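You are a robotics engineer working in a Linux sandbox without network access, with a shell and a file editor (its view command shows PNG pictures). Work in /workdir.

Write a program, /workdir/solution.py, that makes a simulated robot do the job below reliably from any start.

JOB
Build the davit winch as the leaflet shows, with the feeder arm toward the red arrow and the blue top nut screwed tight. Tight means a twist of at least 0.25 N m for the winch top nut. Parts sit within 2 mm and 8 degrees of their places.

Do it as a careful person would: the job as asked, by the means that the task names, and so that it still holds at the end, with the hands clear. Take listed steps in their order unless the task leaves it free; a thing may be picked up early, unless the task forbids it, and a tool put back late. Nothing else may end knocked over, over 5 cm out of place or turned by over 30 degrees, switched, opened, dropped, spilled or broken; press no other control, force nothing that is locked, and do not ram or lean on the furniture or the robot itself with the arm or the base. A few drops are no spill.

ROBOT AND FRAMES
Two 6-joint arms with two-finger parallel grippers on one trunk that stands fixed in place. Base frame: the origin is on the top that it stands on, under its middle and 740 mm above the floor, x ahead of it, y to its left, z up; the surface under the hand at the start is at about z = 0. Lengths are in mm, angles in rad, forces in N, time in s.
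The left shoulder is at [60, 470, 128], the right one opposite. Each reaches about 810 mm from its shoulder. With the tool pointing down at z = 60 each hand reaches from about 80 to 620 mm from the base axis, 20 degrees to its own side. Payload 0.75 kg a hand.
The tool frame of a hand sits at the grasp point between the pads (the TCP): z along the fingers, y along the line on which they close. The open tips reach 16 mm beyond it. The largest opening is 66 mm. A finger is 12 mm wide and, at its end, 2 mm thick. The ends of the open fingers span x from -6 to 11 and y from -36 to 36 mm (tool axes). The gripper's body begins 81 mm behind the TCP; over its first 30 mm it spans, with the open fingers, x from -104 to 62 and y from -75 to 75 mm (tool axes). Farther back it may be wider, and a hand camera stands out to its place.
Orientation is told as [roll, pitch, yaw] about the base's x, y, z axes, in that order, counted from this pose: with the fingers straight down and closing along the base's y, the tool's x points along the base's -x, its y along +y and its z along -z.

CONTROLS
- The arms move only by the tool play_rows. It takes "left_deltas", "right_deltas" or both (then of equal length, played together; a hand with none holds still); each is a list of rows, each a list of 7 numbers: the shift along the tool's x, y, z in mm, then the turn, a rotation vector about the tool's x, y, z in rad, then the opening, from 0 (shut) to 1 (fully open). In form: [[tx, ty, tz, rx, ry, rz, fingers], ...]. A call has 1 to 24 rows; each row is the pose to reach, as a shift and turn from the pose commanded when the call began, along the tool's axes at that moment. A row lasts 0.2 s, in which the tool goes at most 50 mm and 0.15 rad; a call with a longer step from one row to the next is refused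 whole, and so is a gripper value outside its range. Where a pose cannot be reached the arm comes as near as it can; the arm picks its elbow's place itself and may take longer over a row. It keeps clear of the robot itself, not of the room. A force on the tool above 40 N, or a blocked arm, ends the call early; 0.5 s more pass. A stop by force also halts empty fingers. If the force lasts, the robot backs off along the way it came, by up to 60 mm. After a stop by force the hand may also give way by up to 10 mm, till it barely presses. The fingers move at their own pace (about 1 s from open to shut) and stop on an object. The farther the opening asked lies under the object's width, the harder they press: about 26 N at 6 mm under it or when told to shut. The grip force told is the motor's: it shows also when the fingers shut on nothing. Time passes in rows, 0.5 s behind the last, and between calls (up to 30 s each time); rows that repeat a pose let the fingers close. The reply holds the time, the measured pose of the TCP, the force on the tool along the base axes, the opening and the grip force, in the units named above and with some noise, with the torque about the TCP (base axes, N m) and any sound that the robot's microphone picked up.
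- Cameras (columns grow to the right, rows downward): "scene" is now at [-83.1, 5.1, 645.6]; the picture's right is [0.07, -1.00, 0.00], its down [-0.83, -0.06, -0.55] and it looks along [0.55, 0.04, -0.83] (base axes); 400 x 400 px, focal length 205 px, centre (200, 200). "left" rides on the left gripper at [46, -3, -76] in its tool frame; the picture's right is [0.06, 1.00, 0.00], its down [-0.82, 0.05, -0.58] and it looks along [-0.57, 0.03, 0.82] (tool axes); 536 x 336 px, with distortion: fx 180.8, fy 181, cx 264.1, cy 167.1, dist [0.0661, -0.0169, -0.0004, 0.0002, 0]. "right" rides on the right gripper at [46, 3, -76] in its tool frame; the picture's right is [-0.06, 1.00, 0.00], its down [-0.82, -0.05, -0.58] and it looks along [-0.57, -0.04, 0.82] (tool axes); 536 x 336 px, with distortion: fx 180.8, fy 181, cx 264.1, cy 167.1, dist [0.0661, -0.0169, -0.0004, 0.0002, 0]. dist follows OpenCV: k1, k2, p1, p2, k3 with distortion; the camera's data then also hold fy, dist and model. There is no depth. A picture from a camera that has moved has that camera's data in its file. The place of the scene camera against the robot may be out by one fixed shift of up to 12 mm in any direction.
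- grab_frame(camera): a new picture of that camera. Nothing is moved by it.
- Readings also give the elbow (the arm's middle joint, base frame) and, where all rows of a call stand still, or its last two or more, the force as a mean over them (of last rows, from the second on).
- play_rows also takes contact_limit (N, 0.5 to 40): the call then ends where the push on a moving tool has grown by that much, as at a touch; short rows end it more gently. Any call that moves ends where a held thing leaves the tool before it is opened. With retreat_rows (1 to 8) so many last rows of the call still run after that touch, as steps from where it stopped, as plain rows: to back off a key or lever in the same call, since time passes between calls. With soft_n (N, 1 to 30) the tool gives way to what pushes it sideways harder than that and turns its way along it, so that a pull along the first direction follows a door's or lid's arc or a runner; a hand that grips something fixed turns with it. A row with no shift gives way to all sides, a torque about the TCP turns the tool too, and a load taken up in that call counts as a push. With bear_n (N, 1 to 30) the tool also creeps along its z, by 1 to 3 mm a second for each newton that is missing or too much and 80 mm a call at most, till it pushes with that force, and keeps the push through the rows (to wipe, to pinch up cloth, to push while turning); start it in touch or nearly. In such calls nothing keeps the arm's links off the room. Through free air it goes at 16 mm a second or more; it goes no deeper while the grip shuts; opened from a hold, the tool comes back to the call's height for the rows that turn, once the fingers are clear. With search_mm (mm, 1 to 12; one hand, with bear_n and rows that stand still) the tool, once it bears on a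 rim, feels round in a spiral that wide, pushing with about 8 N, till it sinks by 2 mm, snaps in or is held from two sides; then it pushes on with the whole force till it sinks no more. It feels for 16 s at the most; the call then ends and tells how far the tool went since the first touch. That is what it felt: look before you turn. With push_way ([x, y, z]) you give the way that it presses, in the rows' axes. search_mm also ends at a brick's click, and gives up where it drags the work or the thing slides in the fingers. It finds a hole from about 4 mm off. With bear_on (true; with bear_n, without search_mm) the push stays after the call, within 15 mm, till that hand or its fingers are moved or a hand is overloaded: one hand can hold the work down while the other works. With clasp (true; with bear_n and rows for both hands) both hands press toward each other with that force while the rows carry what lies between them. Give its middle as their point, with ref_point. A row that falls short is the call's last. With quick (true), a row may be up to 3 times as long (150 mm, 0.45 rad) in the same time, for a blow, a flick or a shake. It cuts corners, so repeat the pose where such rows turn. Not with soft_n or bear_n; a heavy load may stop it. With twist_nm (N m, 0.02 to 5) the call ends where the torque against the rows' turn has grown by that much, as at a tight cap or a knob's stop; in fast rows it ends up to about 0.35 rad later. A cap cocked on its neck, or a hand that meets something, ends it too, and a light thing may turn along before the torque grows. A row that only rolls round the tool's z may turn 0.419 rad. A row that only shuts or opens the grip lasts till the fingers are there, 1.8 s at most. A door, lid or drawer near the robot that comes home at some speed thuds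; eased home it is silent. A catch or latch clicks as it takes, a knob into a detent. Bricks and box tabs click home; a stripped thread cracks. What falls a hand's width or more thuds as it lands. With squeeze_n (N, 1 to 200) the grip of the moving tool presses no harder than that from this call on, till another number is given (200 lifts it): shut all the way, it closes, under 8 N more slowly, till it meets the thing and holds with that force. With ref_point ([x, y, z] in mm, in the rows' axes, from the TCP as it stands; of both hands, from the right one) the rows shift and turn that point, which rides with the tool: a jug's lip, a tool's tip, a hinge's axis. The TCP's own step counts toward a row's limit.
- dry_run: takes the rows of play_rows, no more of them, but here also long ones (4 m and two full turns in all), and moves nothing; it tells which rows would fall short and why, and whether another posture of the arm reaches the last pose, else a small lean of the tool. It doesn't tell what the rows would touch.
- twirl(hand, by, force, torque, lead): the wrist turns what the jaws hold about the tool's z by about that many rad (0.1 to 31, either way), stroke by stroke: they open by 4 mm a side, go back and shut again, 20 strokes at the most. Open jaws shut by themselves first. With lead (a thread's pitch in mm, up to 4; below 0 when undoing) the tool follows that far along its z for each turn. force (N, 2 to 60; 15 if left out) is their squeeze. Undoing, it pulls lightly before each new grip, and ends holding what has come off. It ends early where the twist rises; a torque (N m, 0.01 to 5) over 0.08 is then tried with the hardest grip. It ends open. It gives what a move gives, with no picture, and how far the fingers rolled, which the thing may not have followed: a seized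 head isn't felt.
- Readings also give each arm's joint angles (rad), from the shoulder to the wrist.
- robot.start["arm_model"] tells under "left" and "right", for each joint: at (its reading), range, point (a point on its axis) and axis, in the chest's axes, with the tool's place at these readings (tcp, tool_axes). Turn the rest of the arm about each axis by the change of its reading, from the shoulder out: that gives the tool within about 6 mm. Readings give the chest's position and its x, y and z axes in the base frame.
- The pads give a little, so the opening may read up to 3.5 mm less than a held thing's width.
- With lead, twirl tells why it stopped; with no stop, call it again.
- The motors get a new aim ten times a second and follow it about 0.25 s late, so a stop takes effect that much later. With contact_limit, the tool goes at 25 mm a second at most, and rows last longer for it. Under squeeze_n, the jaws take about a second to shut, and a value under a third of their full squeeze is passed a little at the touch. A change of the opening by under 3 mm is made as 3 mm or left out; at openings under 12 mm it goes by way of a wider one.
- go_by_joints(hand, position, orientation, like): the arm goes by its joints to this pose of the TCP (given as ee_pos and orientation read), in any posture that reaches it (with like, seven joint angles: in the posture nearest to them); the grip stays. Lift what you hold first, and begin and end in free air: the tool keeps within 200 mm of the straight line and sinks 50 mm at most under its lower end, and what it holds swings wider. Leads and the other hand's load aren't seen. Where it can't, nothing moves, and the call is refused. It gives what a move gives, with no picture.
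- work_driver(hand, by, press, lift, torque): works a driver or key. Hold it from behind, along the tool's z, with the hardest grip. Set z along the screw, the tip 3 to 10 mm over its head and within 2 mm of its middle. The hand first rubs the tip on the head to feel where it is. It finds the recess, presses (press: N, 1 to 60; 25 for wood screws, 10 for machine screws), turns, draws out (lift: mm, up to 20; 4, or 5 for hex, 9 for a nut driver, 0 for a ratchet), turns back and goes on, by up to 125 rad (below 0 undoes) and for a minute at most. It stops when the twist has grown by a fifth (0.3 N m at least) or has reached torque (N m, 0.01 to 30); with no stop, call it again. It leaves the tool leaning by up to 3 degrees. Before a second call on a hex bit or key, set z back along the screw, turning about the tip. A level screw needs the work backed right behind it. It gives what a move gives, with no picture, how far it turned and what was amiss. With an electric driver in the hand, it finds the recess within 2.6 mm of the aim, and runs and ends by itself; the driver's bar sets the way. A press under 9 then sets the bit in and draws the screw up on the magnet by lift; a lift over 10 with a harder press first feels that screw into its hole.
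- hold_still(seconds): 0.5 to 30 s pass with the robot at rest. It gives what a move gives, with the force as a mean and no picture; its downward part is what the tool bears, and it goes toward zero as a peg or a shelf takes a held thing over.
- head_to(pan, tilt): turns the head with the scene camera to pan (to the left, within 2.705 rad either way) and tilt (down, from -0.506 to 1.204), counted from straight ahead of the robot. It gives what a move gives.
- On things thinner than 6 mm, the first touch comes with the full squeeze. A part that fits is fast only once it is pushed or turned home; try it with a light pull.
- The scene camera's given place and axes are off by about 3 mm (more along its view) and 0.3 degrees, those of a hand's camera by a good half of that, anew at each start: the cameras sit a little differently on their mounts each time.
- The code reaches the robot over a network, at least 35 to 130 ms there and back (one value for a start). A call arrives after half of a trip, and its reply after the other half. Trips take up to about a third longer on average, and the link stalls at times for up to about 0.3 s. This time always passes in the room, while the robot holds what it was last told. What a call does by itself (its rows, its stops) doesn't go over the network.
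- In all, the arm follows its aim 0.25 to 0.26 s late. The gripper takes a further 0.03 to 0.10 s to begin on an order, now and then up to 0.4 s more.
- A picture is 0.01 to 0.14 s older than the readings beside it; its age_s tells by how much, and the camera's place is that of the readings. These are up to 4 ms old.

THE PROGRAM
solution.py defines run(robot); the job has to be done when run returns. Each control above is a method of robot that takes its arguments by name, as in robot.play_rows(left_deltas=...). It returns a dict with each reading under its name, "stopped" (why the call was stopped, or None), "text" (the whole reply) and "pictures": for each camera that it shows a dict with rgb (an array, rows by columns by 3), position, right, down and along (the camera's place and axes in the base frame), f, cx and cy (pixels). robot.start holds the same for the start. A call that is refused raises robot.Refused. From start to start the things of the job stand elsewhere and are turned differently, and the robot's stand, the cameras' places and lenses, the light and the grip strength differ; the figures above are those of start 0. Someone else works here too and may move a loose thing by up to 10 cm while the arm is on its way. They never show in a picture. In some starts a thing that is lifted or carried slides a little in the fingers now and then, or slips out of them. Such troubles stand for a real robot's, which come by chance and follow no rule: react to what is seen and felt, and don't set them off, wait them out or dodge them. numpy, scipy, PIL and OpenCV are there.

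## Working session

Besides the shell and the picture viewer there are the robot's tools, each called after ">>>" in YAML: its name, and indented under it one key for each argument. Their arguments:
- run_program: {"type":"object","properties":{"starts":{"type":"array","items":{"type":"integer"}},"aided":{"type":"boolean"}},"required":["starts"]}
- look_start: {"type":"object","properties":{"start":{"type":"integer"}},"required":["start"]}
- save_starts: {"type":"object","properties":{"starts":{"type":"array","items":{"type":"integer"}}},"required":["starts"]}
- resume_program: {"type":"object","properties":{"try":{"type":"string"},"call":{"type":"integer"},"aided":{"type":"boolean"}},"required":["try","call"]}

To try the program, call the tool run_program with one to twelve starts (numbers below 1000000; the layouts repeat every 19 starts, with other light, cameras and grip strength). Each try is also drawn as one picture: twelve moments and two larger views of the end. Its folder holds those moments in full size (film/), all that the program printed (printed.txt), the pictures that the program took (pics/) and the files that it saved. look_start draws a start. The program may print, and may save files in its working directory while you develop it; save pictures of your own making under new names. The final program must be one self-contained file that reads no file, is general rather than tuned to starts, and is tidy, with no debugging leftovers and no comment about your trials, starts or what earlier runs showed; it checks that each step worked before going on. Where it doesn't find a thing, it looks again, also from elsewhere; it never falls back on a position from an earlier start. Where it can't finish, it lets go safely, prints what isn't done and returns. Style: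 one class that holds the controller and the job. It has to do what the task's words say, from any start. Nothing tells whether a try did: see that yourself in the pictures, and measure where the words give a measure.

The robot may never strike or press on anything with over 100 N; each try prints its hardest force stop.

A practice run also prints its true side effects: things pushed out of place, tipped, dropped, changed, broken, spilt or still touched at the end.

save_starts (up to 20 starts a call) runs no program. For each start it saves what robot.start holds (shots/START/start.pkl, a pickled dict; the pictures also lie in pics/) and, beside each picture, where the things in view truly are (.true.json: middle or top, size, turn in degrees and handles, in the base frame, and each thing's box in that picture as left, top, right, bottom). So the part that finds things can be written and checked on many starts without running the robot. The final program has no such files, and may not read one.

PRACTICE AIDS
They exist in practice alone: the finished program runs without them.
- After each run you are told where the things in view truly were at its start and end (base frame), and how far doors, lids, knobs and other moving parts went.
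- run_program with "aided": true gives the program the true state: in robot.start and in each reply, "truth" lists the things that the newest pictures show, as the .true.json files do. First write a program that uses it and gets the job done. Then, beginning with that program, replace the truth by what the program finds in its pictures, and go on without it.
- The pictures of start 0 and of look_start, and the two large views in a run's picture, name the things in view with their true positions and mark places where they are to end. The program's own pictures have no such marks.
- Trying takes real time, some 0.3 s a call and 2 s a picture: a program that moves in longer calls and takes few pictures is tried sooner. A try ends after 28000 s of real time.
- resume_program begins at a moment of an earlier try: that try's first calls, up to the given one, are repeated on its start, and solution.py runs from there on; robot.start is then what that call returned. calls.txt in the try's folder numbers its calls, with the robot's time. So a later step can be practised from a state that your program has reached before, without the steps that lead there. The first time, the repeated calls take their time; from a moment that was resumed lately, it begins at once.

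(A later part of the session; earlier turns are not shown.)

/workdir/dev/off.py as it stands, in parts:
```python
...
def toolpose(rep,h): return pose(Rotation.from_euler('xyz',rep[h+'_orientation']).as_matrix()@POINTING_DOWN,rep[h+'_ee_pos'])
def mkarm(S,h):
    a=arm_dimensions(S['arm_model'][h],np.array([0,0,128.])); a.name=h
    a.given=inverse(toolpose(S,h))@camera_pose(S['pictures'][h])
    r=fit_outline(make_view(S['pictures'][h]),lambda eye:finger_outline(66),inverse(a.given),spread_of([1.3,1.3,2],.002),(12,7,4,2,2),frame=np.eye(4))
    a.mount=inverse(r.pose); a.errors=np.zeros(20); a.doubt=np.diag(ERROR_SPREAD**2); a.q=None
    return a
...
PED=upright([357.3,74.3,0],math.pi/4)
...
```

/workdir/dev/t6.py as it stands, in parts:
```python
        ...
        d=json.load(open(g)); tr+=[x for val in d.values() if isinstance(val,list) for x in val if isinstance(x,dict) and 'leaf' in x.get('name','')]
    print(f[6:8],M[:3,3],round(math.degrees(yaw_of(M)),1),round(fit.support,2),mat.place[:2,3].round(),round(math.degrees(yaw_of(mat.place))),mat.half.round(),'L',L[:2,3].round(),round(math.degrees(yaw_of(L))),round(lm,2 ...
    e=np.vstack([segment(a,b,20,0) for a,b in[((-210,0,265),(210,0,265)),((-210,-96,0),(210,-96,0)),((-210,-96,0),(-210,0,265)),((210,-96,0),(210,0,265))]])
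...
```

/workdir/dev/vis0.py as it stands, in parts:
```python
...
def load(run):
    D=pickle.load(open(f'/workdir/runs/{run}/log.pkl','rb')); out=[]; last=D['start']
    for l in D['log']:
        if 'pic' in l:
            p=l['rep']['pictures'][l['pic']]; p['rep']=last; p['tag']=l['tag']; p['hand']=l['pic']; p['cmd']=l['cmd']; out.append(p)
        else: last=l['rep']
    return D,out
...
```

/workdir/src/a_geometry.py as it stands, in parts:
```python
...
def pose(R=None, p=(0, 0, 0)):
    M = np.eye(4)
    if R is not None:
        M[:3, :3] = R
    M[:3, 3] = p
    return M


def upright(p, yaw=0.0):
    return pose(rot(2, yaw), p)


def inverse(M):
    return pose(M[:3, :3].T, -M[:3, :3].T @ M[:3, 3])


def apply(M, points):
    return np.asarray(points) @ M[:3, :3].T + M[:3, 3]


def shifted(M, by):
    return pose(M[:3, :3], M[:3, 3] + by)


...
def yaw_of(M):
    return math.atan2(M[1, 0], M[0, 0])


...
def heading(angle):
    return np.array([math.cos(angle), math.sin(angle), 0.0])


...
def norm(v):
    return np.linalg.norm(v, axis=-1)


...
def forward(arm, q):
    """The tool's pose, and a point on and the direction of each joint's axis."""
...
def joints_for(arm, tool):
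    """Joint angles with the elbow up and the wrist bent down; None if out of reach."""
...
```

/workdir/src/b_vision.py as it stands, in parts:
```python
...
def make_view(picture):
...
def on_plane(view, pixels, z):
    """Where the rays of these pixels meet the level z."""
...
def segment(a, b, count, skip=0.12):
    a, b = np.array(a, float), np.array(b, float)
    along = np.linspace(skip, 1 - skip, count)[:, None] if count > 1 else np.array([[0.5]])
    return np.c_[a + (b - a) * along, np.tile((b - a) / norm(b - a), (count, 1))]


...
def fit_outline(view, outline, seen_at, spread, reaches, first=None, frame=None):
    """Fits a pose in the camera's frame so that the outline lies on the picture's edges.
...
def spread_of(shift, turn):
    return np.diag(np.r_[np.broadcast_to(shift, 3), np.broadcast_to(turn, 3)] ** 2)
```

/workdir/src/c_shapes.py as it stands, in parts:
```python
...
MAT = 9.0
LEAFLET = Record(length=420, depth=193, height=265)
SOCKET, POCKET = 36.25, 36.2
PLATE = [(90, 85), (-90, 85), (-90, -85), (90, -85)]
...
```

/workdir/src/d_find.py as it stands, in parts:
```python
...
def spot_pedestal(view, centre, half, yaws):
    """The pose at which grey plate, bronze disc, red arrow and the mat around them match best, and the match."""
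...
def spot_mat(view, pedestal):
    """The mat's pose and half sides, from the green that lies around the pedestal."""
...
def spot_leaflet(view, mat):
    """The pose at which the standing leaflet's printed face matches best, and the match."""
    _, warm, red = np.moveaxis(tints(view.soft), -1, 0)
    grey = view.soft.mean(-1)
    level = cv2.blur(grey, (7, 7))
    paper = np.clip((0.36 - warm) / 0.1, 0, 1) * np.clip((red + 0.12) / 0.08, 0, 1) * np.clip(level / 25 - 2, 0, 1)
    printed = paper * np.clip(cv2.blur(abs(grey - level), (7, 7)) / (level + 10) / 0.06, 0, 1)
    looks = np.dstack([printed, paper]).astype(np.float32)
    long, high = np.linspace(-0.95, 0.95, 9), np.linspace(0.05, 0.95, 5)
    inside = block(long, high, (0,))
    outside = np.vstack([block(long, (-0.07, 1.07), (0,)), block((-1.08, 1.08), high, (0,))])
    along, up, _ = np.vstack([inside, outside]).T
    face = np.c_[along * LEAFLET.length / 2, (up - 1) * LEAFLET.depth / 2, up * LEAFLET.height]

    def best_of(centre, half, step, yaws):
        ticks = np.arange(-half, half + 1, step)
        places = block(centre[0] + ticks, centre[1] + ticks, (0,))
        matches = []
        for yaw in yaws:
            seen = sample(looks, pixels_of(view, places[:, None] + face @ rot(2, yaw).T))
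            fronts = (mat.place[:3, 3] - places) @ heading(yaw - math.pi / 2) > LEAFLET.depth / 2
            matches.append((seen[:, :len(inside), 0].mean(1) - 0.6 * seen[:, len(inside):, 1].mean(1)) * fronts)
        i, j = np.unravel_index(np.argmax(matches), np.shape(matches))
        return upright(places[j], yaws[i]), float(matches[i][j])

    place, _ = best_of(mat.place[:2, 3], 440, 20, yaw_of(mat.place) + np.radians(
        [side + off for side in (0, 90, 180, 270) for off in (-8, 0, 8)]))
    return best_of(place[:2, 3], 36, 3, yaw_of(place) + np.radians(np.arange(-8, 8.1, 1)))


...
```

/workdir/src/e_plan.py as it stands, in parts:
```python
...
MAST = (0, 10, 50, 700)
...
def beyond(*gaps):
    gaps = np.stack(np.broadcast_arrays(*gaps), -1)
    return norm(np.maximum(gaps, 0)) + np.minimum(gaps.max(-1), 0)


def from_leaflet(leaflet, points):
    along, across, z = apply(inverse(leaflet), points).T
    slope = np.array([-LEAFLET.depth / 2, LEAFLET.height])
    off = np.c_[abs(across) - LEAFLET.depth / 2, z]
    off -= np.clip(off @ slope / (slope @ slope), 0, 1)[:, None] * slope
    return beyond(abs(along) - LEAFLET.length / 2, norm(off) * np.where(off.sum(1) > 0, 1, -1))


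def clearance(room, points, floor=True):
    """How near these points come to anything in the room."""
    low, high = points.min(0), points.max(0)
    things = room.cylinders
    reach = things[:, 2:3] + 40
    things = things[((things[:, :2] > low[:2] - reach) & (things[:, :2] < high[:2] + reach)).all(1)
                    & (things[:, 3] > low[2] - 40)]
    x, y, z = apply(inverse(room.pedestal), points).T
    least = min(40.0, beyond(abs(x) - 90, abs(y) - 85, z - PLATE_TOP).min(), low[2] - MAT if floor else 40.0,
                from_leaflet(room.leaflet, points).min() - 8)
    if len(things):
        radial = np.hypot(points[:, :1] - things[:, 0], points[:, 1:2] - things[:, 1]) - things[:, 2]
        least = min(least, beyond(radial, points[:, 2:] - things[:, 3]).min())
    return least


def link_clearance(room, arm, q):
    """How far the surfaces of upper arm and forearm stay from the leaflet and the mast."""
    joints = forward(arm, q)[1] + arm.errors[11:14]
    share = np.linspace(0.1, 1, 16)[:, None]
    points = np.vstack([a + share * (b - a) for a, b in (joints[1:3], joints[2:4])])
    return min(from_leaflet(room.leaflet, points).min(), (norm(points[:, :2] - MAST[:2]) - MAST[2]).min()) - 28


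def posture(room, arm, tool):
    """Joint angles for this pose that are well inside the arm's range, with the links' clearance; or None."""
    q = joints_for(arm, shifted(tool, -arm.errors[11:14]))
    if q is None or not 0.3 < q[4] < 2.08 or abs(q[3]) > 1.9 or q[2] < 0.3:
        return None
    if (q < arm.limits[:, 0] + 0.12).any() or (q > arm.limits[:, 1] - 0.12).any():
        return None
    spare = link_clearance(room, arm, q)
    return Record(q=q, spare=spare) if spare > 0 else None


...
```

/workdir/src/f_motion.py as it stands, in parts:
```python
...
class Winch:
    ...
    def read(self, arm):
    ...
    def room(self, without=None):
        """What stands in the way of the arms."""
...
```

View /tmp/m1.png

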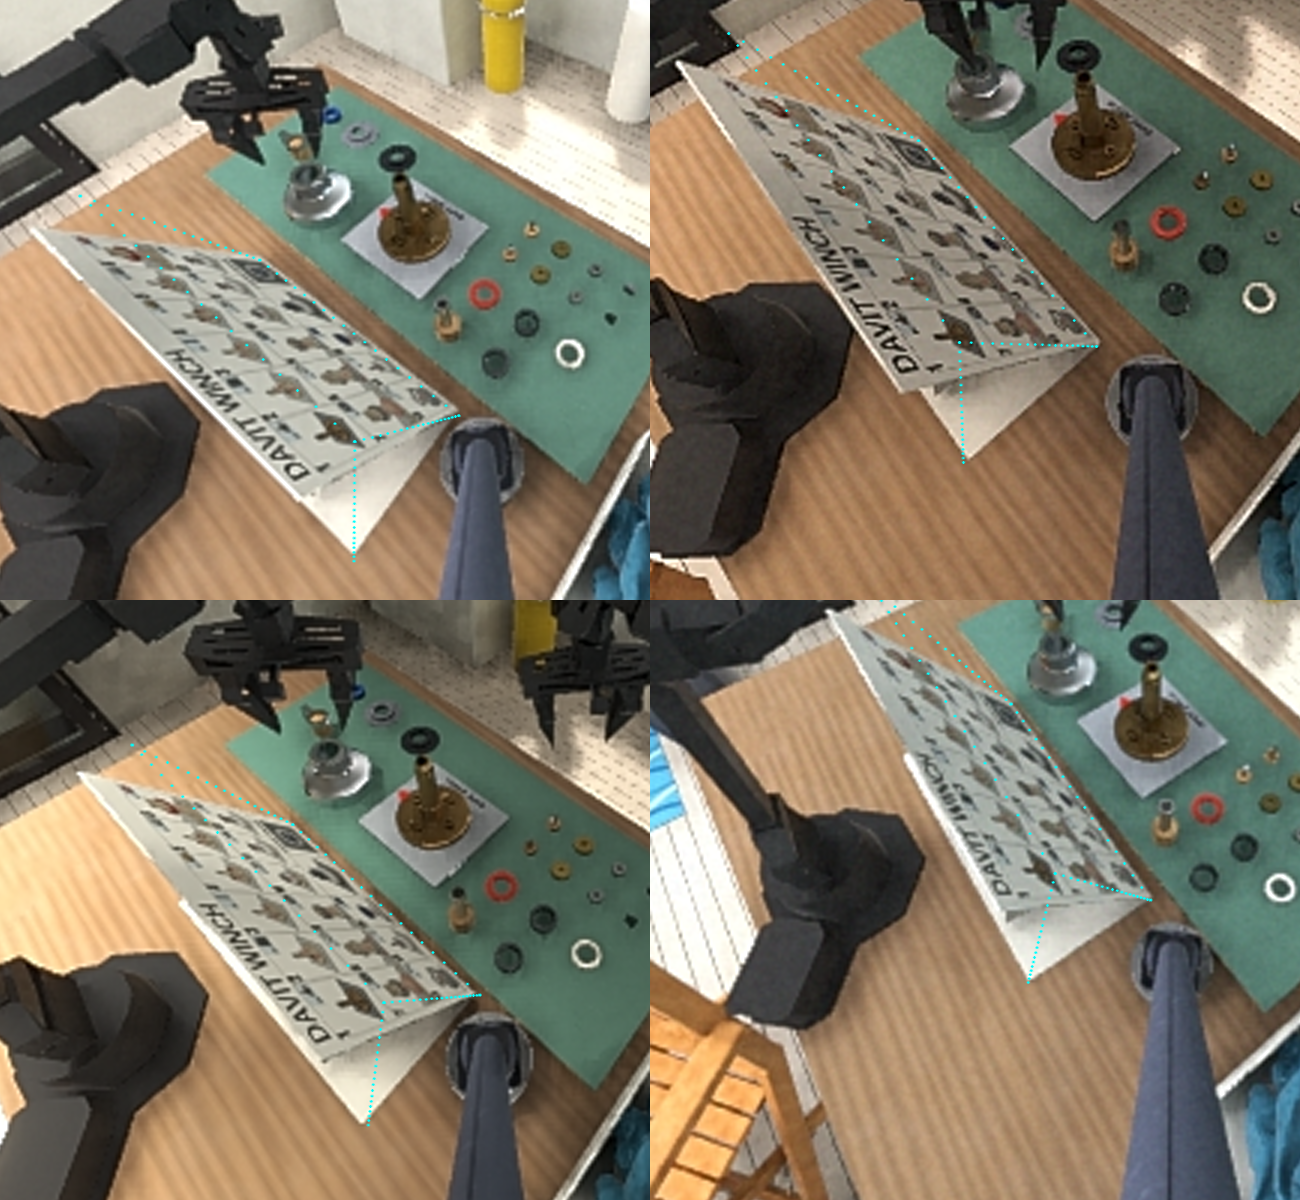

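```bash
cd /workdir; cat > dev/t7.py <<'E'
from off import *
for s,c,y,px in[(3,(144,246),47,[(33,230),(305,495)]),(5,(169,272),41,[(677-650,63),(903-650,391)]),(9,(160,233),46,[(78,773-600),(326,1061-600)]),(13,(178,251),43,[(828-650,612-600),(1008-650,915-600)])]:
    S=pickle.load(open(f'shots/{s}/start.pkl','rb')); v=make_view(S['pictures']['scene'])
    L=upright([*c,0],math.radians(y)); uv=(np.array(px)+[100,380]+.5)/3-.5
    print(apply(inverse(L),on_plane(v,uv,265)).ravel())
E
python3 dev/t7.py
```

```text
[ 202.91   50.56  265.   -206.95   45.89  265.  ]
[ 203.42   52.31  265.   -213.02   47.19  265.  ]
[ 212.58   56.46  265.   -209.53   54.82  265.  ]
[ 203.36   55.75  265.   -219.54   48.4   265.  ]
```

```bash
cd /workdir; python3 - <<'E'
s=open('src/c_shapes.py').read()
s=s.replace("LEAFLET = Record(length=420, depth=193, height=265)\n","LEAFLET = Record(length=420, foot=-96, ridge=50, height=265)\n")
open('src/c_shapes.py','w').write(s)
s=open('src/d_find.py').read()
s=s.replace("(up - 1) * LEAFLET.depth / 2, up","LEAFLET.foot + up * (LEAFLET.ridge - LEAFLET.foot), up").replace("> LEAFLET.depth / 2","> -LEAFLET.foot")
s=s.replace('''    return best_of(place[:2, 3], 36, 3, yaw_of(place) + np.radians(np.arange(-8, 8.1, 1)))''','''    place, match = best_of(place[:2, 3], 60, 4, yaw_of(place) + np.radians(np.arange(-8, 8.1, 1)))
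    corners = [(side * LEAFLET.length / 2, y, z) for y, z, sides in (
        (LEAFLET.foot, 2, (-1, 1)), (LEAFLET.ridge, LEAFLET.height, (1, -1))) for side in sides]
    edges = np.vstack([segment(a, b, 25, 0.05) for a, b in zip(corners, corners[1:] + corners[:1])])
    fit = fit_outline(view, lambda eye: edges, inverse(view.camera) @ place, spread_of((15, 15, 3), (0.005, 0.005, 0.04)),
                      (5, 4, 3, 2))
    place = view.camera @ fit.pose
    return upright([*place[:2, 3], 0], yaw_of(place)), match''')
open('src/d_find.py','w').write(s)
s=open('src/e_plan.py').read()
a=s.index("def from_leaflet"); b=s.index("def clearance")
s=s[:a]+'''def from_leaflet(leaflet, points):
    along, across, z = apply(inverse(leaflet), points).T
    off = np.c_[across - LEAFLET.ridge, z - LEAFLET.height]
    slopes = np.where(off[:, :1] < 0, LEAFLET.foot, -LEAFLET.foot) - LEAFLET.ridge
    slopes = np.c_[slopes, np.full(len(z), -LEAFLET.height)]
    off -= np.clip((off * slopes).sum(1) / (slopes ** 2).sum(1), 0, 1)[:, None] * slopes
    return beyond(abs(along) - LEAFLET.length / 2, norm(off) * np.where(off[:, 1] > 0, 1, -1))


'''+s[b:]
a=s.index("    joints = forward(arm, q)[1] +"); b=s.index("def posture")
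s=s[:a]+'''    shoulder, elbow, wrist = forward(arm, q)[1][1:4] + arm.errors[11:14]
    corner = shoulder + arm.upper * math.cos(arm.bend) * (math.sin(q[1]) * heading(q[0]) + math.cos(q[1]) * UP)
    share = np.linspace(0.05, 1, 24)[:, None]
    points = np.vstack([a + share * (b - a) for a, b in ((shoulder, corner), (elbow, wrist))])
    return min(from_leaflet(room.leaflet, points).min(), (norm(points[:, :2] - MAST[:2]) - MAST[2]).min()) - 28


'''+s[b:]
open('src/e_plan.py','w').write(s)
s=open('dev/t6.py').read()
s=s.replace(",0,265)",",50,265)").replace("M[:3,3],round(math.degrees(yaw_of(M)),1),round(fit.support,2),mat.place[:2,3].round(),round(math.degrees(yaw_of(mat.place))),mat.half.round(),'L',L[:2,3].round(),","(L[:2,3]-M[:2,3]+PED[:2,3]).round(),")
open('dev/t6.py','w').write(s)
E
python3 dev/t6.py; cat > dev/t7.py <<'E'
from off import *
from e_plan import *
for run in ['007_start4','008_start3','008_start5','008_start14']:
    D,P=vis0.load(run); S=D['start']; v=make_view(S['pictures']['scene'])
    M,m=spot_pedestal(v,(350,0),300,np.radians([45])); L,_=spot_leaflet(v,spot_mat(v,M)); L=shifted(L,PED[:3,3]-M[:3,3]); a=mkarm(S,'left'); R=[]
    for l in D['log']:
        if 'pic' in l: continue
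        q=joints_for(a,toolpose(l['rep'],'left')); c=joints_for(a,pose(l['cmd']['left'][1],l['cmd']['left'][0]))
        if q is not None and c is not None: R.append((round(link_clearance(Record(leaflet=L),a,q)),round((q-c)[1]*1000),round(q[1],2),round(q[0],2)))
    print(run,sorted(set((int(r[0]),int(r[1]),float(r[2]),float(r[3])) for r in R))[:9])
E
python3 dev/t7.py; grep -h -i -E "STOP|block" runs/00[3-7]*/printed.txt | head
```

```text
0/ [189. 261.] 44 0.82 [] 1.1
1/ [148. 249.] 46 0.87 [] 1.1
11 [140. 248.] 49 0.86 [] 1.5
13 [185. 261.] 45 0.66 [([178.0, 251.0, 133.0], 43.0)] 1.3
14 [206. 295.] 39 0.82 [] 1.1
15 [168. 259.] 45 0.86 [] 1.0
16 [153. 262.] 40 0.74 [([158.0, 258.0, 133.0], 40.0)] 1.2
2/ [146. 246.] 44 0.86 [] 1.1
3/ [140. 244.] 49 0.83 [([144.0, 246.0, 133.0], 47.0)] 1.1
4/ [193. 278.] 39 0.81 [] 1.2
5/ [164. 271.] 43 0.85 [([169.0, 272.0, 133.0], 41.0)] 1.3
6/ [147. 250.] 48 0.86 [] 1.2
7/ [158. 251.] 45 0.84 [] 1.3
8/ [150. 248.] 44 0.8 [] 1.0
9/ [155. 232.] 47 0.83 [([160.0, 233.0, 133.0], 46.0)] 1.0
007_start4 [(1, 0, 0.8, -0.75), (1, 7, 0.8, -0.74), (3, -8, 0.79, -0.74), (10, 0, 0.77, -0.73), (32, -19, 0.68, -1.17), (37, -15, 0.66, -1.17), (37, 9, 0.66, -1.17), (38, -13, 0.65, -1.16), (53, -10, 0.57, -1.04)]
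008_start3 [(17, 5, 0.68, -0.36), (38, 1, 0.55, -0.48), (39, 6, 0.54, -0.65), (49, 23, -0.04, -1.23), (49, 29, 0.52, -0.34), (51, 7, 0.52, -0.3), (51, 10, 0.49, -0.96), (52, 7, 0.47, -0.65), (53, 0, 0.48, -0.96)]
008_start5 [(28, 6, 0.68, -0.36), (43, 23, 0.44, -0.07), (46, 14, 0.55, -0.64), (48, 7, 0.56, -0.47), (51, 26, -0.03, -1.23), (57, 10, 0.49, -0.96), (57, 22, 0.49, -0.64), (58, 5, 0.48, -0.96), (59, 4, 0.48, -0.96)]
008_start14 [(19, 27, 0.44, -0.07), (35, 2, 0.67, -0.36), (48, 26, -0.03, -1.24), (51, 3, 0.55, -0.48), (55, 10, 0.52, -0.31), (58, 5, 0.54, -0.64), (60, 35, 0.52, -0.34), (66, 8, 0.49, -0.96), (66, 9, 0.49, -0.96)]
dict_keys(['stopped', 'text', 't', 'left_ee_pos', 'left_orientation', 'left_force', 'left_ft_torque', 'left_finger_gap', 'left_grasp_force', 'left_joint angles', 'left_elbow', 'right_ee_pos', 'right_orientation', 'right_force', 'right_ft_torque', 'right_finger_gap', 'right_grasp_force', 'right_joint angles', 'right_elbow', "left joints allow a turn about the tool's z of", 'chest position', 'chest axes', 'head pan, tilt', 'truth', 'pictures']) dict_keys([])
STOP stopped in row 5 (left hand): the arm was blocked (upper arm on something outside); the commanded pose is now the measured one
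STOP stopped in row 3 (left hand): the arm was blocked (upper arm on something outside); the commanded pose is now the measured one
STOP stopped in row 3 (left hand): the arm was blocked (upper arm on something outside); the commanded pose is now the measured one
STOP stopped in row 4 (left hand): the force on the tool passed its limit at 40 N (the readings are from after the stop); the commanded pose is now the measured one
STOP stopped in row 6 (left hand): the arm was blocked (upper arm on something outside); the commanded pose is now the measured one
SHORT stopped in row 6 (left hand): the arm was blocked (upper arm on something outside); the commanded pose is now the measured one
STOP stopped in row 3 (left hand): the arm was blocked (upper arm on something outside); the commanded pose is now the measured one
SHORT stopped in row 3 (left hand): the arm was blocked (upper arm on something outside); the commanded pose is now the measured one
```

View /tmp/m1.png

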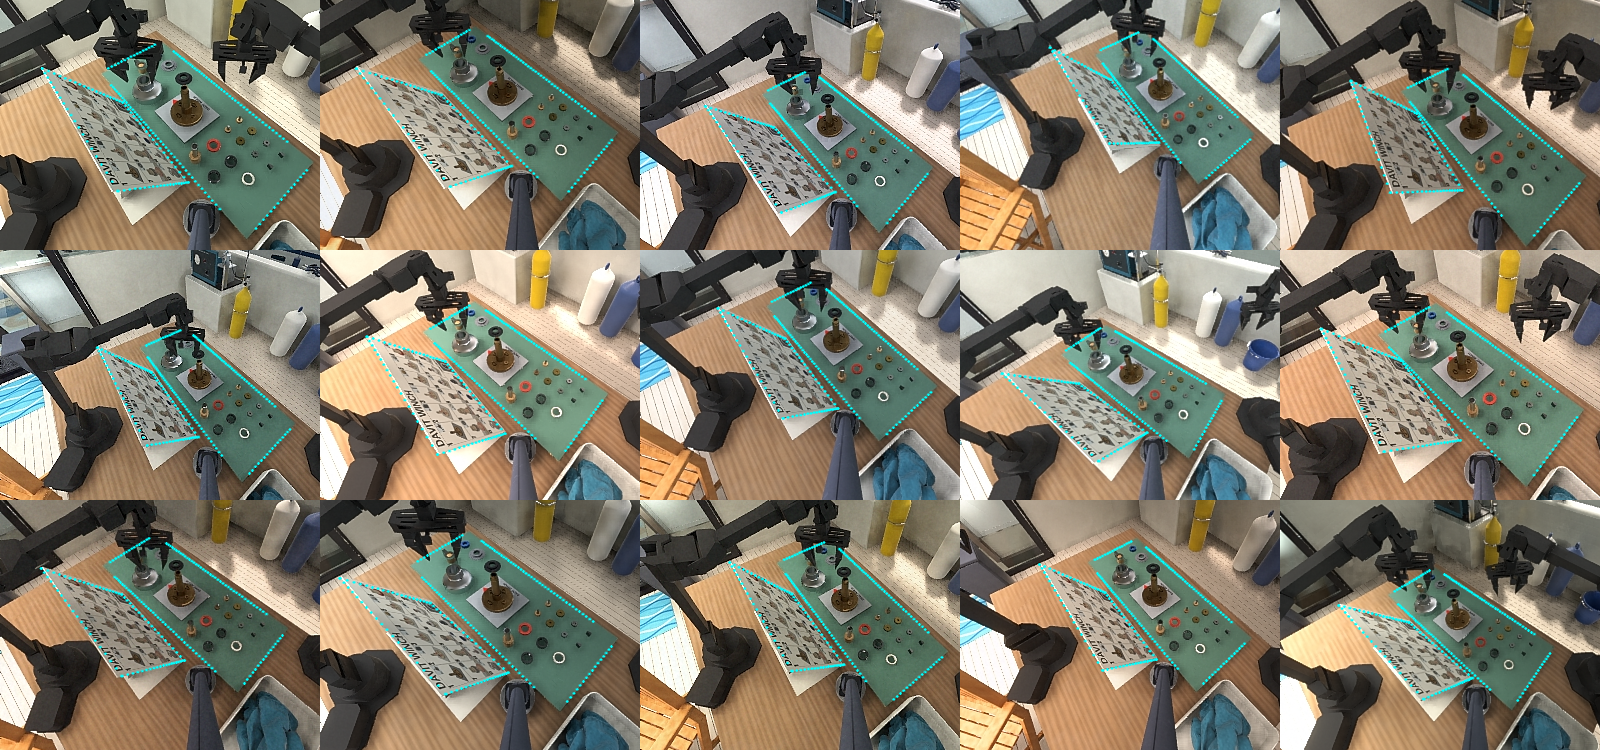

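```bash
cd /workdir && ls -la . src dev runs && cat src/a_geometry.py src/b_vision.py
```

```text
.:
total 36
drwxr-xr-x  8 agent agent 4096 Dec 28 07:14 .
drwxr-xr-x 22 root  root  4096 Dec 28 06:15 ..
drwxr-xr-x  3 agent agent 4096 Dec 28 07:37 dev
drwxr-xr-x  2 agent agent 4096 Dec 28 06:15 pics
drwxr-xr-x 11 agent agent 4096 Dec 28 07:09 runs
drwxr-xr-x 17 agent agent 4096 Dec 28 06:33 shots
-rw-r--r--  1 agent agent 3638 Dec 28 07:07 solution.py
drwxr-xr-x  2 agent agent 4096 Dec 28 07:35 src
drwxr-xr-x  3 agent agent 4096 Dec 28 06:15 start0

dev:
total 78992
drwxr-xr-x 3 agent agent     4096 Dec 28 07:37 .
drwxr-xr-x 8 agent agent     4096 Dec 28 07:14 ..
drwxr-xr-x 2 agent agent     4096 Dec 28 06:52 __pycache__
-rw-r--r-- 1 agent agent     1383 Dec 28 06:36 base0.py
-rw-r--r-- 1 agent agent     2234 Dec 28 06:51 base1.py
-rw-r--r-- 1 agent agent      689 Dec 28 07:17 crop.py
-rw-r--r-- 1 agent agent     3110 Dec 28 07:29 dims.py
-rw-r--r-- 1 agent agent     3608 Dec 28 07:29 dims2.py
-rw-r--r-- 1 agent agent     2332 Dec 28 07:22 fing.py
-rw-r--r-- 1 agent agent     1233 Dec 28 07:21 gn.py
-rw-r--r-- 1 agent agent     1419 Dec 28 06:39 kin.py
-rw-r--r-- 1 agent agent      605 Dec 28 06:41 mont.py
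-rw-r--r-- 1 agent agent     1360 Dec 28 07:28 off.py
-rw-r--r-- 1 agent agent     7305 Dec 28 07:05 ped.pkl
-rw-r--r-- 1 agent agent      817 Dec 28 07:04 ped0.py
-rw-r--r-- 1 agent agent     4060 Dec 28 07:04 ped1.py
-rw-r--r-- 1 agent agent 80768946 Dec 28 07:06 ped2.pkl
-rw-r--r-- 1 agent agent      511 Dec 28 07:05 ped2.py
-rw-r--r-- 1 agent agent      976 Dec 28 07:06 ped3.py
-rw-r--r-- 1 agent agent      727 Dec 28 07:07 poses1.py
-rw-r--r-- 1 agent agent      742 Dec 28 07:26 t1.py
-rw-r--r-- 1 agent agent      760 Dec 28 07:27 t2.py
-rw-r--r-- 1 agent agent      898 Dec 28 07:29 t3.py
-rw-r--r-- 1 agent agent     1349 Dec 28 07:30 t4.py
-rw-r--r-- 1 agent agent     1008 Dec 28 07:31 t5.py
-rw-r--r-- 1 agent agent     1255 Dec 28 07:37 t6.py
-rw-r--r-- 1 agent agent      733 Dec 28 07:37 t7.py
-rw-r--r-- 1 agent agent     4914 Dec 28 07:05 vis0.py

runs:
total 44
drwxr-xr-x 11 agent agent 4096 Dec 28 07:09 .
drwxr-xr-x  8 agent agent 4096 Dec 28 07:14 ..
drwxr-xr-x  3 agent agent 4096 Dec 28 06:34 002_start1
drwxr-xr-x  4 agent agent 4096 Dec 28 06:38 003_start9
drwxr-xr-x  4 agent agent 4096 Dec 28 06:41 004_start9
drwxr-xr-x  4 agent agent 4096 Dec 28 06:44 005_start9
drwxr-xr-x  4 agent agent 4096 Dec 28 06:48 006_start4
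drwxr-xr-x  4 agent agent 4096 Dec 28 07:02 007_start4
drwxr-xr-x  4 agent agent 4096 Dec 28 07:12 008_start14
drwxr-xr-x  4 agent agent 4096 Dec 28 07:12 008_start3
drwxr-xr-x  4 agent agent 4096 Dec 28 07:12 008_start5

src:
total 68
drwxr-xr-x 2 agent agent  4096 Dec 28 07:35 .
drwxr-xr-x 8 agent agent  4096 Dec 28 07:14 ..
-rw-r--r-- 1 agent agent  4839 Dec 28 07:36 a_geometry.py
-rw-r--r-- 1 agent agent  8707 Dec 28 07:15 b_vision.py
-rw-r--r-- 1 agent agent  8314 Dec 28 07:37 c_shapes.py
-rw-r--r-- 1 agent agent 11181 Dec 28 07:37 d_find.py
-rw-r--r-- 1 agent agent  5862 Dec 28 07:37 e_plan.py
-rw-r--r-- 1 agent agent  5851 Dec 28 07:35 f_motion.py
"""Builds the davit winch from the kit on the mat, in the order of the leaflet.

The arms' readings are several millimetres and degrees off, so everything is located by fitting
the known outlines of the pedestal and the parts to the pictures of the hand cameras.
Lengths are in mm, angles in rad; poses are 4 x 4 matrices.
"""
import math
from types import SimpleNamespace as Record

import cv2
import numpy as np
from scipy.spatial.transform import Rotation

UP = np.array([0.0, 0.0, 1.0])
POINTING_DOWN = np.diag([-1.0, 1.0, -1.0])


# ---------------------------------------------------------------- poses

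def rot(axis, angle):
    """Rotation matrix about the x (0), y (1) or z (2) axis."""
    c, s = math.cos(angle), math.sin(angle)
    i, j = (axis + 1) % 3, (axis + 2) % 3
    R = np.eye(3)
    R[i, i], R[i, j], R[j, i], R[j, j] = c, -s, s, c
    return R


def pose(R=None, p=(0, 0, 0)):
    M = np.eye(4)
    if R is not None:
        M[:3, :3] = R
    M[:3, 3] = p
    return M


def upright(p, yaw=0.0):
    return pose(rot(2, yaw), p)


def inverse(M):
    return pose(M[:3, :3].T, -M[:3, :3].T @ M[:3, 3])


def apply(M, points):
    return np.asarray(points) @ M[:3, :3].T + M[:3, 3]


def shifted(M, by):
    return pose(M[:3, :3], M[:3, 3] + by)


def from_vector(v):
    """Pose from a shift and a rotation vector."""
    return pose(cv2.Rodrigues(np.array(v[3:6], float))[0], v[:3])


def to_vector(M):
    return np.r_[M[:3, 3], Rotation.from_matrix(M[:3, :3]).as_rotvec()]


def skew(v):
    return np.array([[0, -v[2], v[1]], [v[2], 0, -v[0]], [-v[1], v[0], 0]])


def adjoint(M):
    """Carries a small motion (shift, turn) from the frame M to its parent."""
    A = np.zeros((6, 6))
    A[:3, :3] = A[3:, 3:] = M[:3, :3]
    A[:3, 3:] = skew(M[:3, 3]) @ M[:3, :3]
    return A


def wrap(angle, period=2 * math.pi):
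    return (angle + period / 2) % period - period / 2


def yaw_of(M):
    return math.atan2(M[1, 0], M[0, 0])


def lean_of(M):
    return math.acos(min(1.0, max(-1.0, M[2, 2])))


def heading(angle):
    return np.array([math.cos(angle), math.sin(angle), 0.0])


def tool_axes(yaw, tilt):
    """Fingers pointing down, their tips swung forward by tilt; the camera is behind them."""
    return rot(2, yaw) @ rot(1, -tilt) @ POINTING_DOWN


def block(xs, ys, zs):
    return np.stack(np.meshgrid(xs, ys, zs), -1).reshape(-1, 3).astype(float)


def norm(v):
    return np.linalg.norm(v, axis=-1)


# ---------------------------------------------------------------- arm kinematics
# Joints: waist, shoulder, elbow, forearm roll, wrist pitch, wrist roll.

WRIST_TO_TOOL = np.array([[0.0, 0, 1], [0, 1, 0], [-1, 0, 0]])


def arm_dimensions(model, chest):
    points = np.array(model['point'], float)
    shoulder, elbow, wrist = points[1], points[3], points[5]
    upper = elbow - shoulder
    return Record(shoulder=shoulder + chest, upper=norm(upper), fore=norm(wrist - elbow),
                  hand=norm(np.array(model['tcp']) - wrist),
                  bend=math.acos(upper[2] / norm(upper)) - model['at'][1],
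                  limits=np.array(model['range'])[[0, 1, 3, 4, 5, 6]])


def forward(arm, q):
    """The tool's pose, and a point on and the direction of each joint's axis."""
    waist = rot(2, q[0])
    lean = q[1] + arm.bend
    elbow = arm.shoulder + arm.upper * (waist @ [math.sin(lean), 0, math.cos(lean)])
    fore = waist @ rot(1, q[1] + q[2] - math.pi / 2)
    wrist = elbow + arm.fore * fore[:, 0]
    rolled = fore @ rot(0, q[3])
    hand = rolled @ rot(1, q[4]) @ rot(0, q[5])
    points = np.array([arm.shoulder, arm.shoulder, elbow, wrist, wrist, wrist])
    axes = np.array([UP, waist[:, 1], waist[:, 1], fore[:, 0], rolled[:, 1], hand[:, 0]])
    return pose(hand @ WRIST_TO_TOOL, wrist + arm.hand * hand[:, 0]), points, axes


def joints_for(arm, tool):
    """Joint angles with the elbow up and the wrist bent down; None if out of reach."""
    x, y, z = tool[:3, 3] - arm.hand * tool[:3, 2] - arm.shoulder
    out, span = math.hypot(x, y), math.sqrt(x * x + y * y + z * z)
    if not 120 < span < arm.upper + arm.fore - 0.5:
        return None
    rise = math.atan2(z, out) + math.acos((arm.upper ** 2 + span ** 2 - arm.fore ** 2) / (2 * arm.upper * span))
    slope = math.atan2(z - arm.upper * math.sin(rise), out - arm.upper * math.cos(rise))
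    waist, shoulder = math.atan2(y, x), math.pi / 2 - rise - arm.bend
    W = (rot(2, waist) @ rot(1, -slope)).T @ tool[:3, :3] @ WRIST_TO_TOOL.T
    return np.array([waist, shoulder, math.pi / 2 - slope - shoulder, math.atan2(W[1, 0], -W[2, 0]),
                     math.acos(min(1.0, max(-1.0, W[0, 0]))), math.atan2(W[0, 1], W[0, 2])])


def jacobian(tool, points, axes):
    """Motion of the tool (shift, turn; base axes) for each joint."""
    return np.vstack([np.cross(axes, tool[:3, 3] - points).T, axes.T])
from a_geometry import *  #DEV


# ---------------------------------------------------------------- cameras

def camera_pose(picture):
    U, _, V = np.linalg.svd(np.c_[picture['right'], picture['down'], picture['along']])
    return pose(U @ V, picture['position'])


def make_view(picture):
    rgb = np.asarray(picture['rgb'], np.uint8)
    return Record(rgb=rgb, soft=cv2.GaussianBlur(rgb.astype(np.float32), (0, 0), 0.6),
                  focal=np.array([picture['f'], picture.get('fy', picture['f'])], float),
                  centre=np.array([picture['cx'], picture['cy']], float),
                  dist=np.array(picture.get('dist', np.zeros(5)), float),
                  camera=camera_pose(picture), blind=np.zeros(rgb.shape[:2], np.uint8))


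def project(view, points):
    """Pixels of points that are given in the camera's frame."""
    depth = np.maximum(points[..., 2], 1e-3)
    x, y = points[..., 0] / depth, points[..., 1] / depth
    k1, k2, p1, p2, k3 = view.dist
    r2 = np.minimum(x * x + y * y, 3.2)
    k = 1 + r2 * (k1 + r2 * (k2 + r2 * k3))
    near = r2 < 3.2
    u = x * k + near * (2 * p1 * x * y + p2 * (r2 + 2 * x * x))
    v = y * k + near * (p1 * (r2 + 2 * y * y) + 2 * p2 * x * y)
    return np.stack([u, v], -1) * view.focal + view.centre


def pixels_of(view, points):
    return project(view, apply(inverse(view.camera), points))


def on_plane(view, pixels, z):
    """Where the rays of these pixels meet the level z."""
    K = np.array([[view.focal[0], 0, view.centre[0]], [0, view.focal[1], view.centre[1]], [0, 0, 1]])
    flat = cv2.undistortPoints(np.array(pixels, float).reshape(-1, 1, 2), K, view.dist).reshape(-1, 2)
    rays = np.c_[flat, np.ones(len(flat))] @ view.camera[:3, :3].T
    eye = view.camera[:3, 3]
    return eye + rays * ((z - eye[2]) / np.minimum(rays[:, 2], -1e-3))[:, None]


def in_sight(view, uv, margin=3):
    h, w = view.blind.shape
    ok = (uv[..., 0] > margin) & (uv[..., 0] < w - 1 - margin) & (uv[..., 1] > margin) & (uv[..., 1] < h - 1 - margin)
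    at = np.round(uv[ok]).astype(int)
    ok[ok] = view.blind[at[:, 1], at[:, 0]] == 0
    return ok


def sample(image, uv):
    uv = np.clip(uv, -1000, 2000).astype(np.float32)
    grid = uv if uv.ndim == 3 else uv[:, None]
    values = cv2.remap(image, grid, None, cv2.INTER_LINEAR, borderMode=cv2.BORDER_REPLICATE)
    return values if uv.ndim == 3 else values[:, 0]


def blot(view, points, grow):
    """Marks the convex hull of these points (camera's frame) as hidden."""
    hull = cv2.convexHull(np.clip(np.round(project(view, points)), -3000, 3000).astype(np.int32))
    cv2.fillConvexPoly(view.blind, hull, 1)
    cv2.polylines(view.blind, [hull], True, 1, grow)


def tints(rgb):
    """How green, how warm and how red each pixel is, whatever its brightness."""
    r, g, b = rgb[..., 0], rgb[..., 1], rgb[..., 2]
    level = (r + g + b) / 3 + 8
    return np.stack([(g - (r + b) / 2) / level, (r - b) / level, (r - g) / level], -1)


# ---------------------------------------------------------------- outlines
# An outline is an array of rows: a point on an edge and the edge's direction there.

def rim(radius, z, centre=(0, 0), count=None):
    count = count or int(np.clip(radius * 2.2, 16, 56))
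    a = (np.arange(count) + 0.5) * 2 * math.pi / count
    return np.c_[centre[0] + radius * np.cos(a), centre[1] + radius * np.sin(a), np.full(count, z),
                 -np.sin(a), np.cos(a), 0 * a]


def segment(a, b, count, skip=0.12):
    a, b = np.array(a, float), np.array(b, float)
    along = np.linspace(skip, 1 - skip, count)[:, None] if count > 1 else np.array([[0.5]])
    return np.c_[a + (b - a) * along, np.tile((b - a) / norm(b - a), (count, 1))]


def loop(corners, z, spacing, skip=0.12):
    corners = np.c_[np.array(corners, float), np.full(len(corners), z)]
    return np.vstack([segment(a, b, max(1, round(norm(b - a) / spacing)), skip)
                      for a, b in zip(corners, np.roll(corners, -1, 0))])


def flanks(radius, low, high, eye, centre=(0, 0), count=8):
    """The two lines where an upright cylinder turns away from the eye."""
    away = eye[:2] - centre
    middle, half = math.atan2(away[1], away[0]), math.acos(min(1.0, radius / max(norm(away), 1e-6)))
    feet = [np.r_[centre, 0] + radius * heading(middle + side * half) for side in (1, -1)]
    return np.vstack([segment(foot + low * UP, foot + high * UP, count) for foot in feet])


def facing(edges, eye, sign=1):
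    """Those points of a counter-clockwise edge whose outer wall faces the eye (or faces away)."""
    outward = np.c_[edges[:, 4], -edges[:, 3]]
    return edges[sign * ((eye[:2] - edges[:, :2]) * outward).sum(1) > 0]


def behind(points, eye, cylinders, pad=0.0):
    """Which points are hidden by upright cylinders, each given as (x, y, radius, bottom, top)."""
    way = eye - points
    rise = np.where(abs(way[:, 2]) < 1e-6, 1e-6, way[:, 2])
    hidden = np.zeros(len(points), bool)
    for x, y, radius, low, high in cylinders:
        a, b = (low + 0.3 - points[:, 2]) / rise, (high - 0.3 - points[:, 2]) / rise
        enter, leave = np.maximum(np.minimum(a, b), 0), np.minimum(np.maximum(a, b), 1)
        off = points[:, :2] - (x, y)
        t = np.clip(-(off * way[:, :2]).sum(1) / ((way[:, :2] ** 2).sum(1) + 1e-9), enter, np.maximum(enter, leave))
        own = (norm(off) < radius + 0.5) & (points[:, 2] > low - 0.5) & (points[:, 2] < high + 0.5)
        hidden |= (leave > enter) & (norm(off + t[:, None] * way[:, :2]) < np.where(own, radius - 0.2, radius + pad))
    return hidden


def nearest_edges(view, uv, normals, reach):
    """For each pixel: the offset to the likeliest edge along its normal, and that edge's contrast."""
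    steps = np.arange(-reach - 1, reach + 1.01, 0.5)
    colours = sample(view.soft, uv[:, None] + steps[None, :, None] * normals[:, None])
    slope = norm(colours[:, 2:] - colours[:, :-2])
    steps = steps[1:-1]
    inner = slope[:, 1:-1]
    merit = inner * ((inner >= slope[:, :-2]) & (inner >= slope[:, 2:])) * np.exp(-(steps[1:-1] / reach) ** 2)
    rows, best = np.arange(len(uv)), merit.argmax(1) + 1
    a, b, c = slope[rows, best - 1], slope[rows, best], slope[rows, best + 1]
    offsets = steps[best] + 0.5 * np.clip(0.5 * (a - c) / np.minimum(a - 2 * b + c, -1e-6), -0.5, 0.5)
    level = colours[rows, best + 1].mean(1) + 25
    return offsets, np.where(merit.max(1) > 0, b / level, 0)


def fit_outline(view, outline, seen_at, spread, reaches, first=None, frame=None):
    """Fits a pose in the camera's frame so that the outline lies on the picture's edges.

    outline(eye) gives the edges that show from the eye's place. seen_at is the expected pose, and spread
    its covariance for small motions of frame (the thing's own frame unless another is given).
    """
    frame = seen_at if frame is None else frame
    within = inverse(frame) @ seen_at
    motion = np.zeros(6) if first is None else to_vector(inverse(frame) @ first @ inverse(within))
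    prior = np.linalg.inv(spread)
    result = Record(pose=seen_at, spread=spread, support=0.0, count=0)
    for reach in reaches:
        M = frame @ from_vector(motion) @ within
        edges = outline(inverse(M)[:3, 3])
        points = apply(M, edges[:, :3])
        uv = project(view, points)
        ok = (points[:, 2] > 15) & in_sight(view, uv)
        if ok.sum() < 6:
            return result
        edges, points, uv = edges[ok], points[ok], uv[ok]
        along = project(view, points + 0.2 * edges[:, 3:6] @ M[:3, :3].T) - uv
        normals = np.c_[-along[:, 1], along[:, 0]] / (norm(along)[:, None] + 1e-9)
        offsets, contrast = nearest_edges(view, uv, normals, reach)
        pull = np.stack([((project(view, points + 0.05 * axis) - uv) * normals).sum(1) / 0.05
                         for axis in frame[:3, :3].T], 1)
        J = np.c_[pull, np.cross(apply(inverse(frame), points) - motion[:3], pull)]
        trust = np.clip((contrast - 0.04) / 0.16, 0, 1) / 0.6 ** 2
        step = np.zeros(6)
        for scale in max(0.45, reach / 5) * np.array([2.5, 1.6, 1, 1]):
            weight = trust / (1 + ((offsets - J @ step) / scale) ** 2) ** 2
            information = J.T @ (weight[:, None] * J) + prior
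            step = np.linalg.solve(information, J.T @ (weight * offsets) - prior @ motion)
        motion = motion + step
        agrees = (abs(offsets - J @ step) < 0.8) & (contrast > 0.07)
        result = Record(pose=frame @ from_vector(motion) @ within, spread=np.linalg.inv(information),
                        support=float(agrees.mean()), count=int(agrees.sum()))
    return result


def spread_of(shift, turn):
    return np.diag(np.r_[np.broadcast_to(shift, 3), np.broadcast_to(turn, 3)] ** 2)
```

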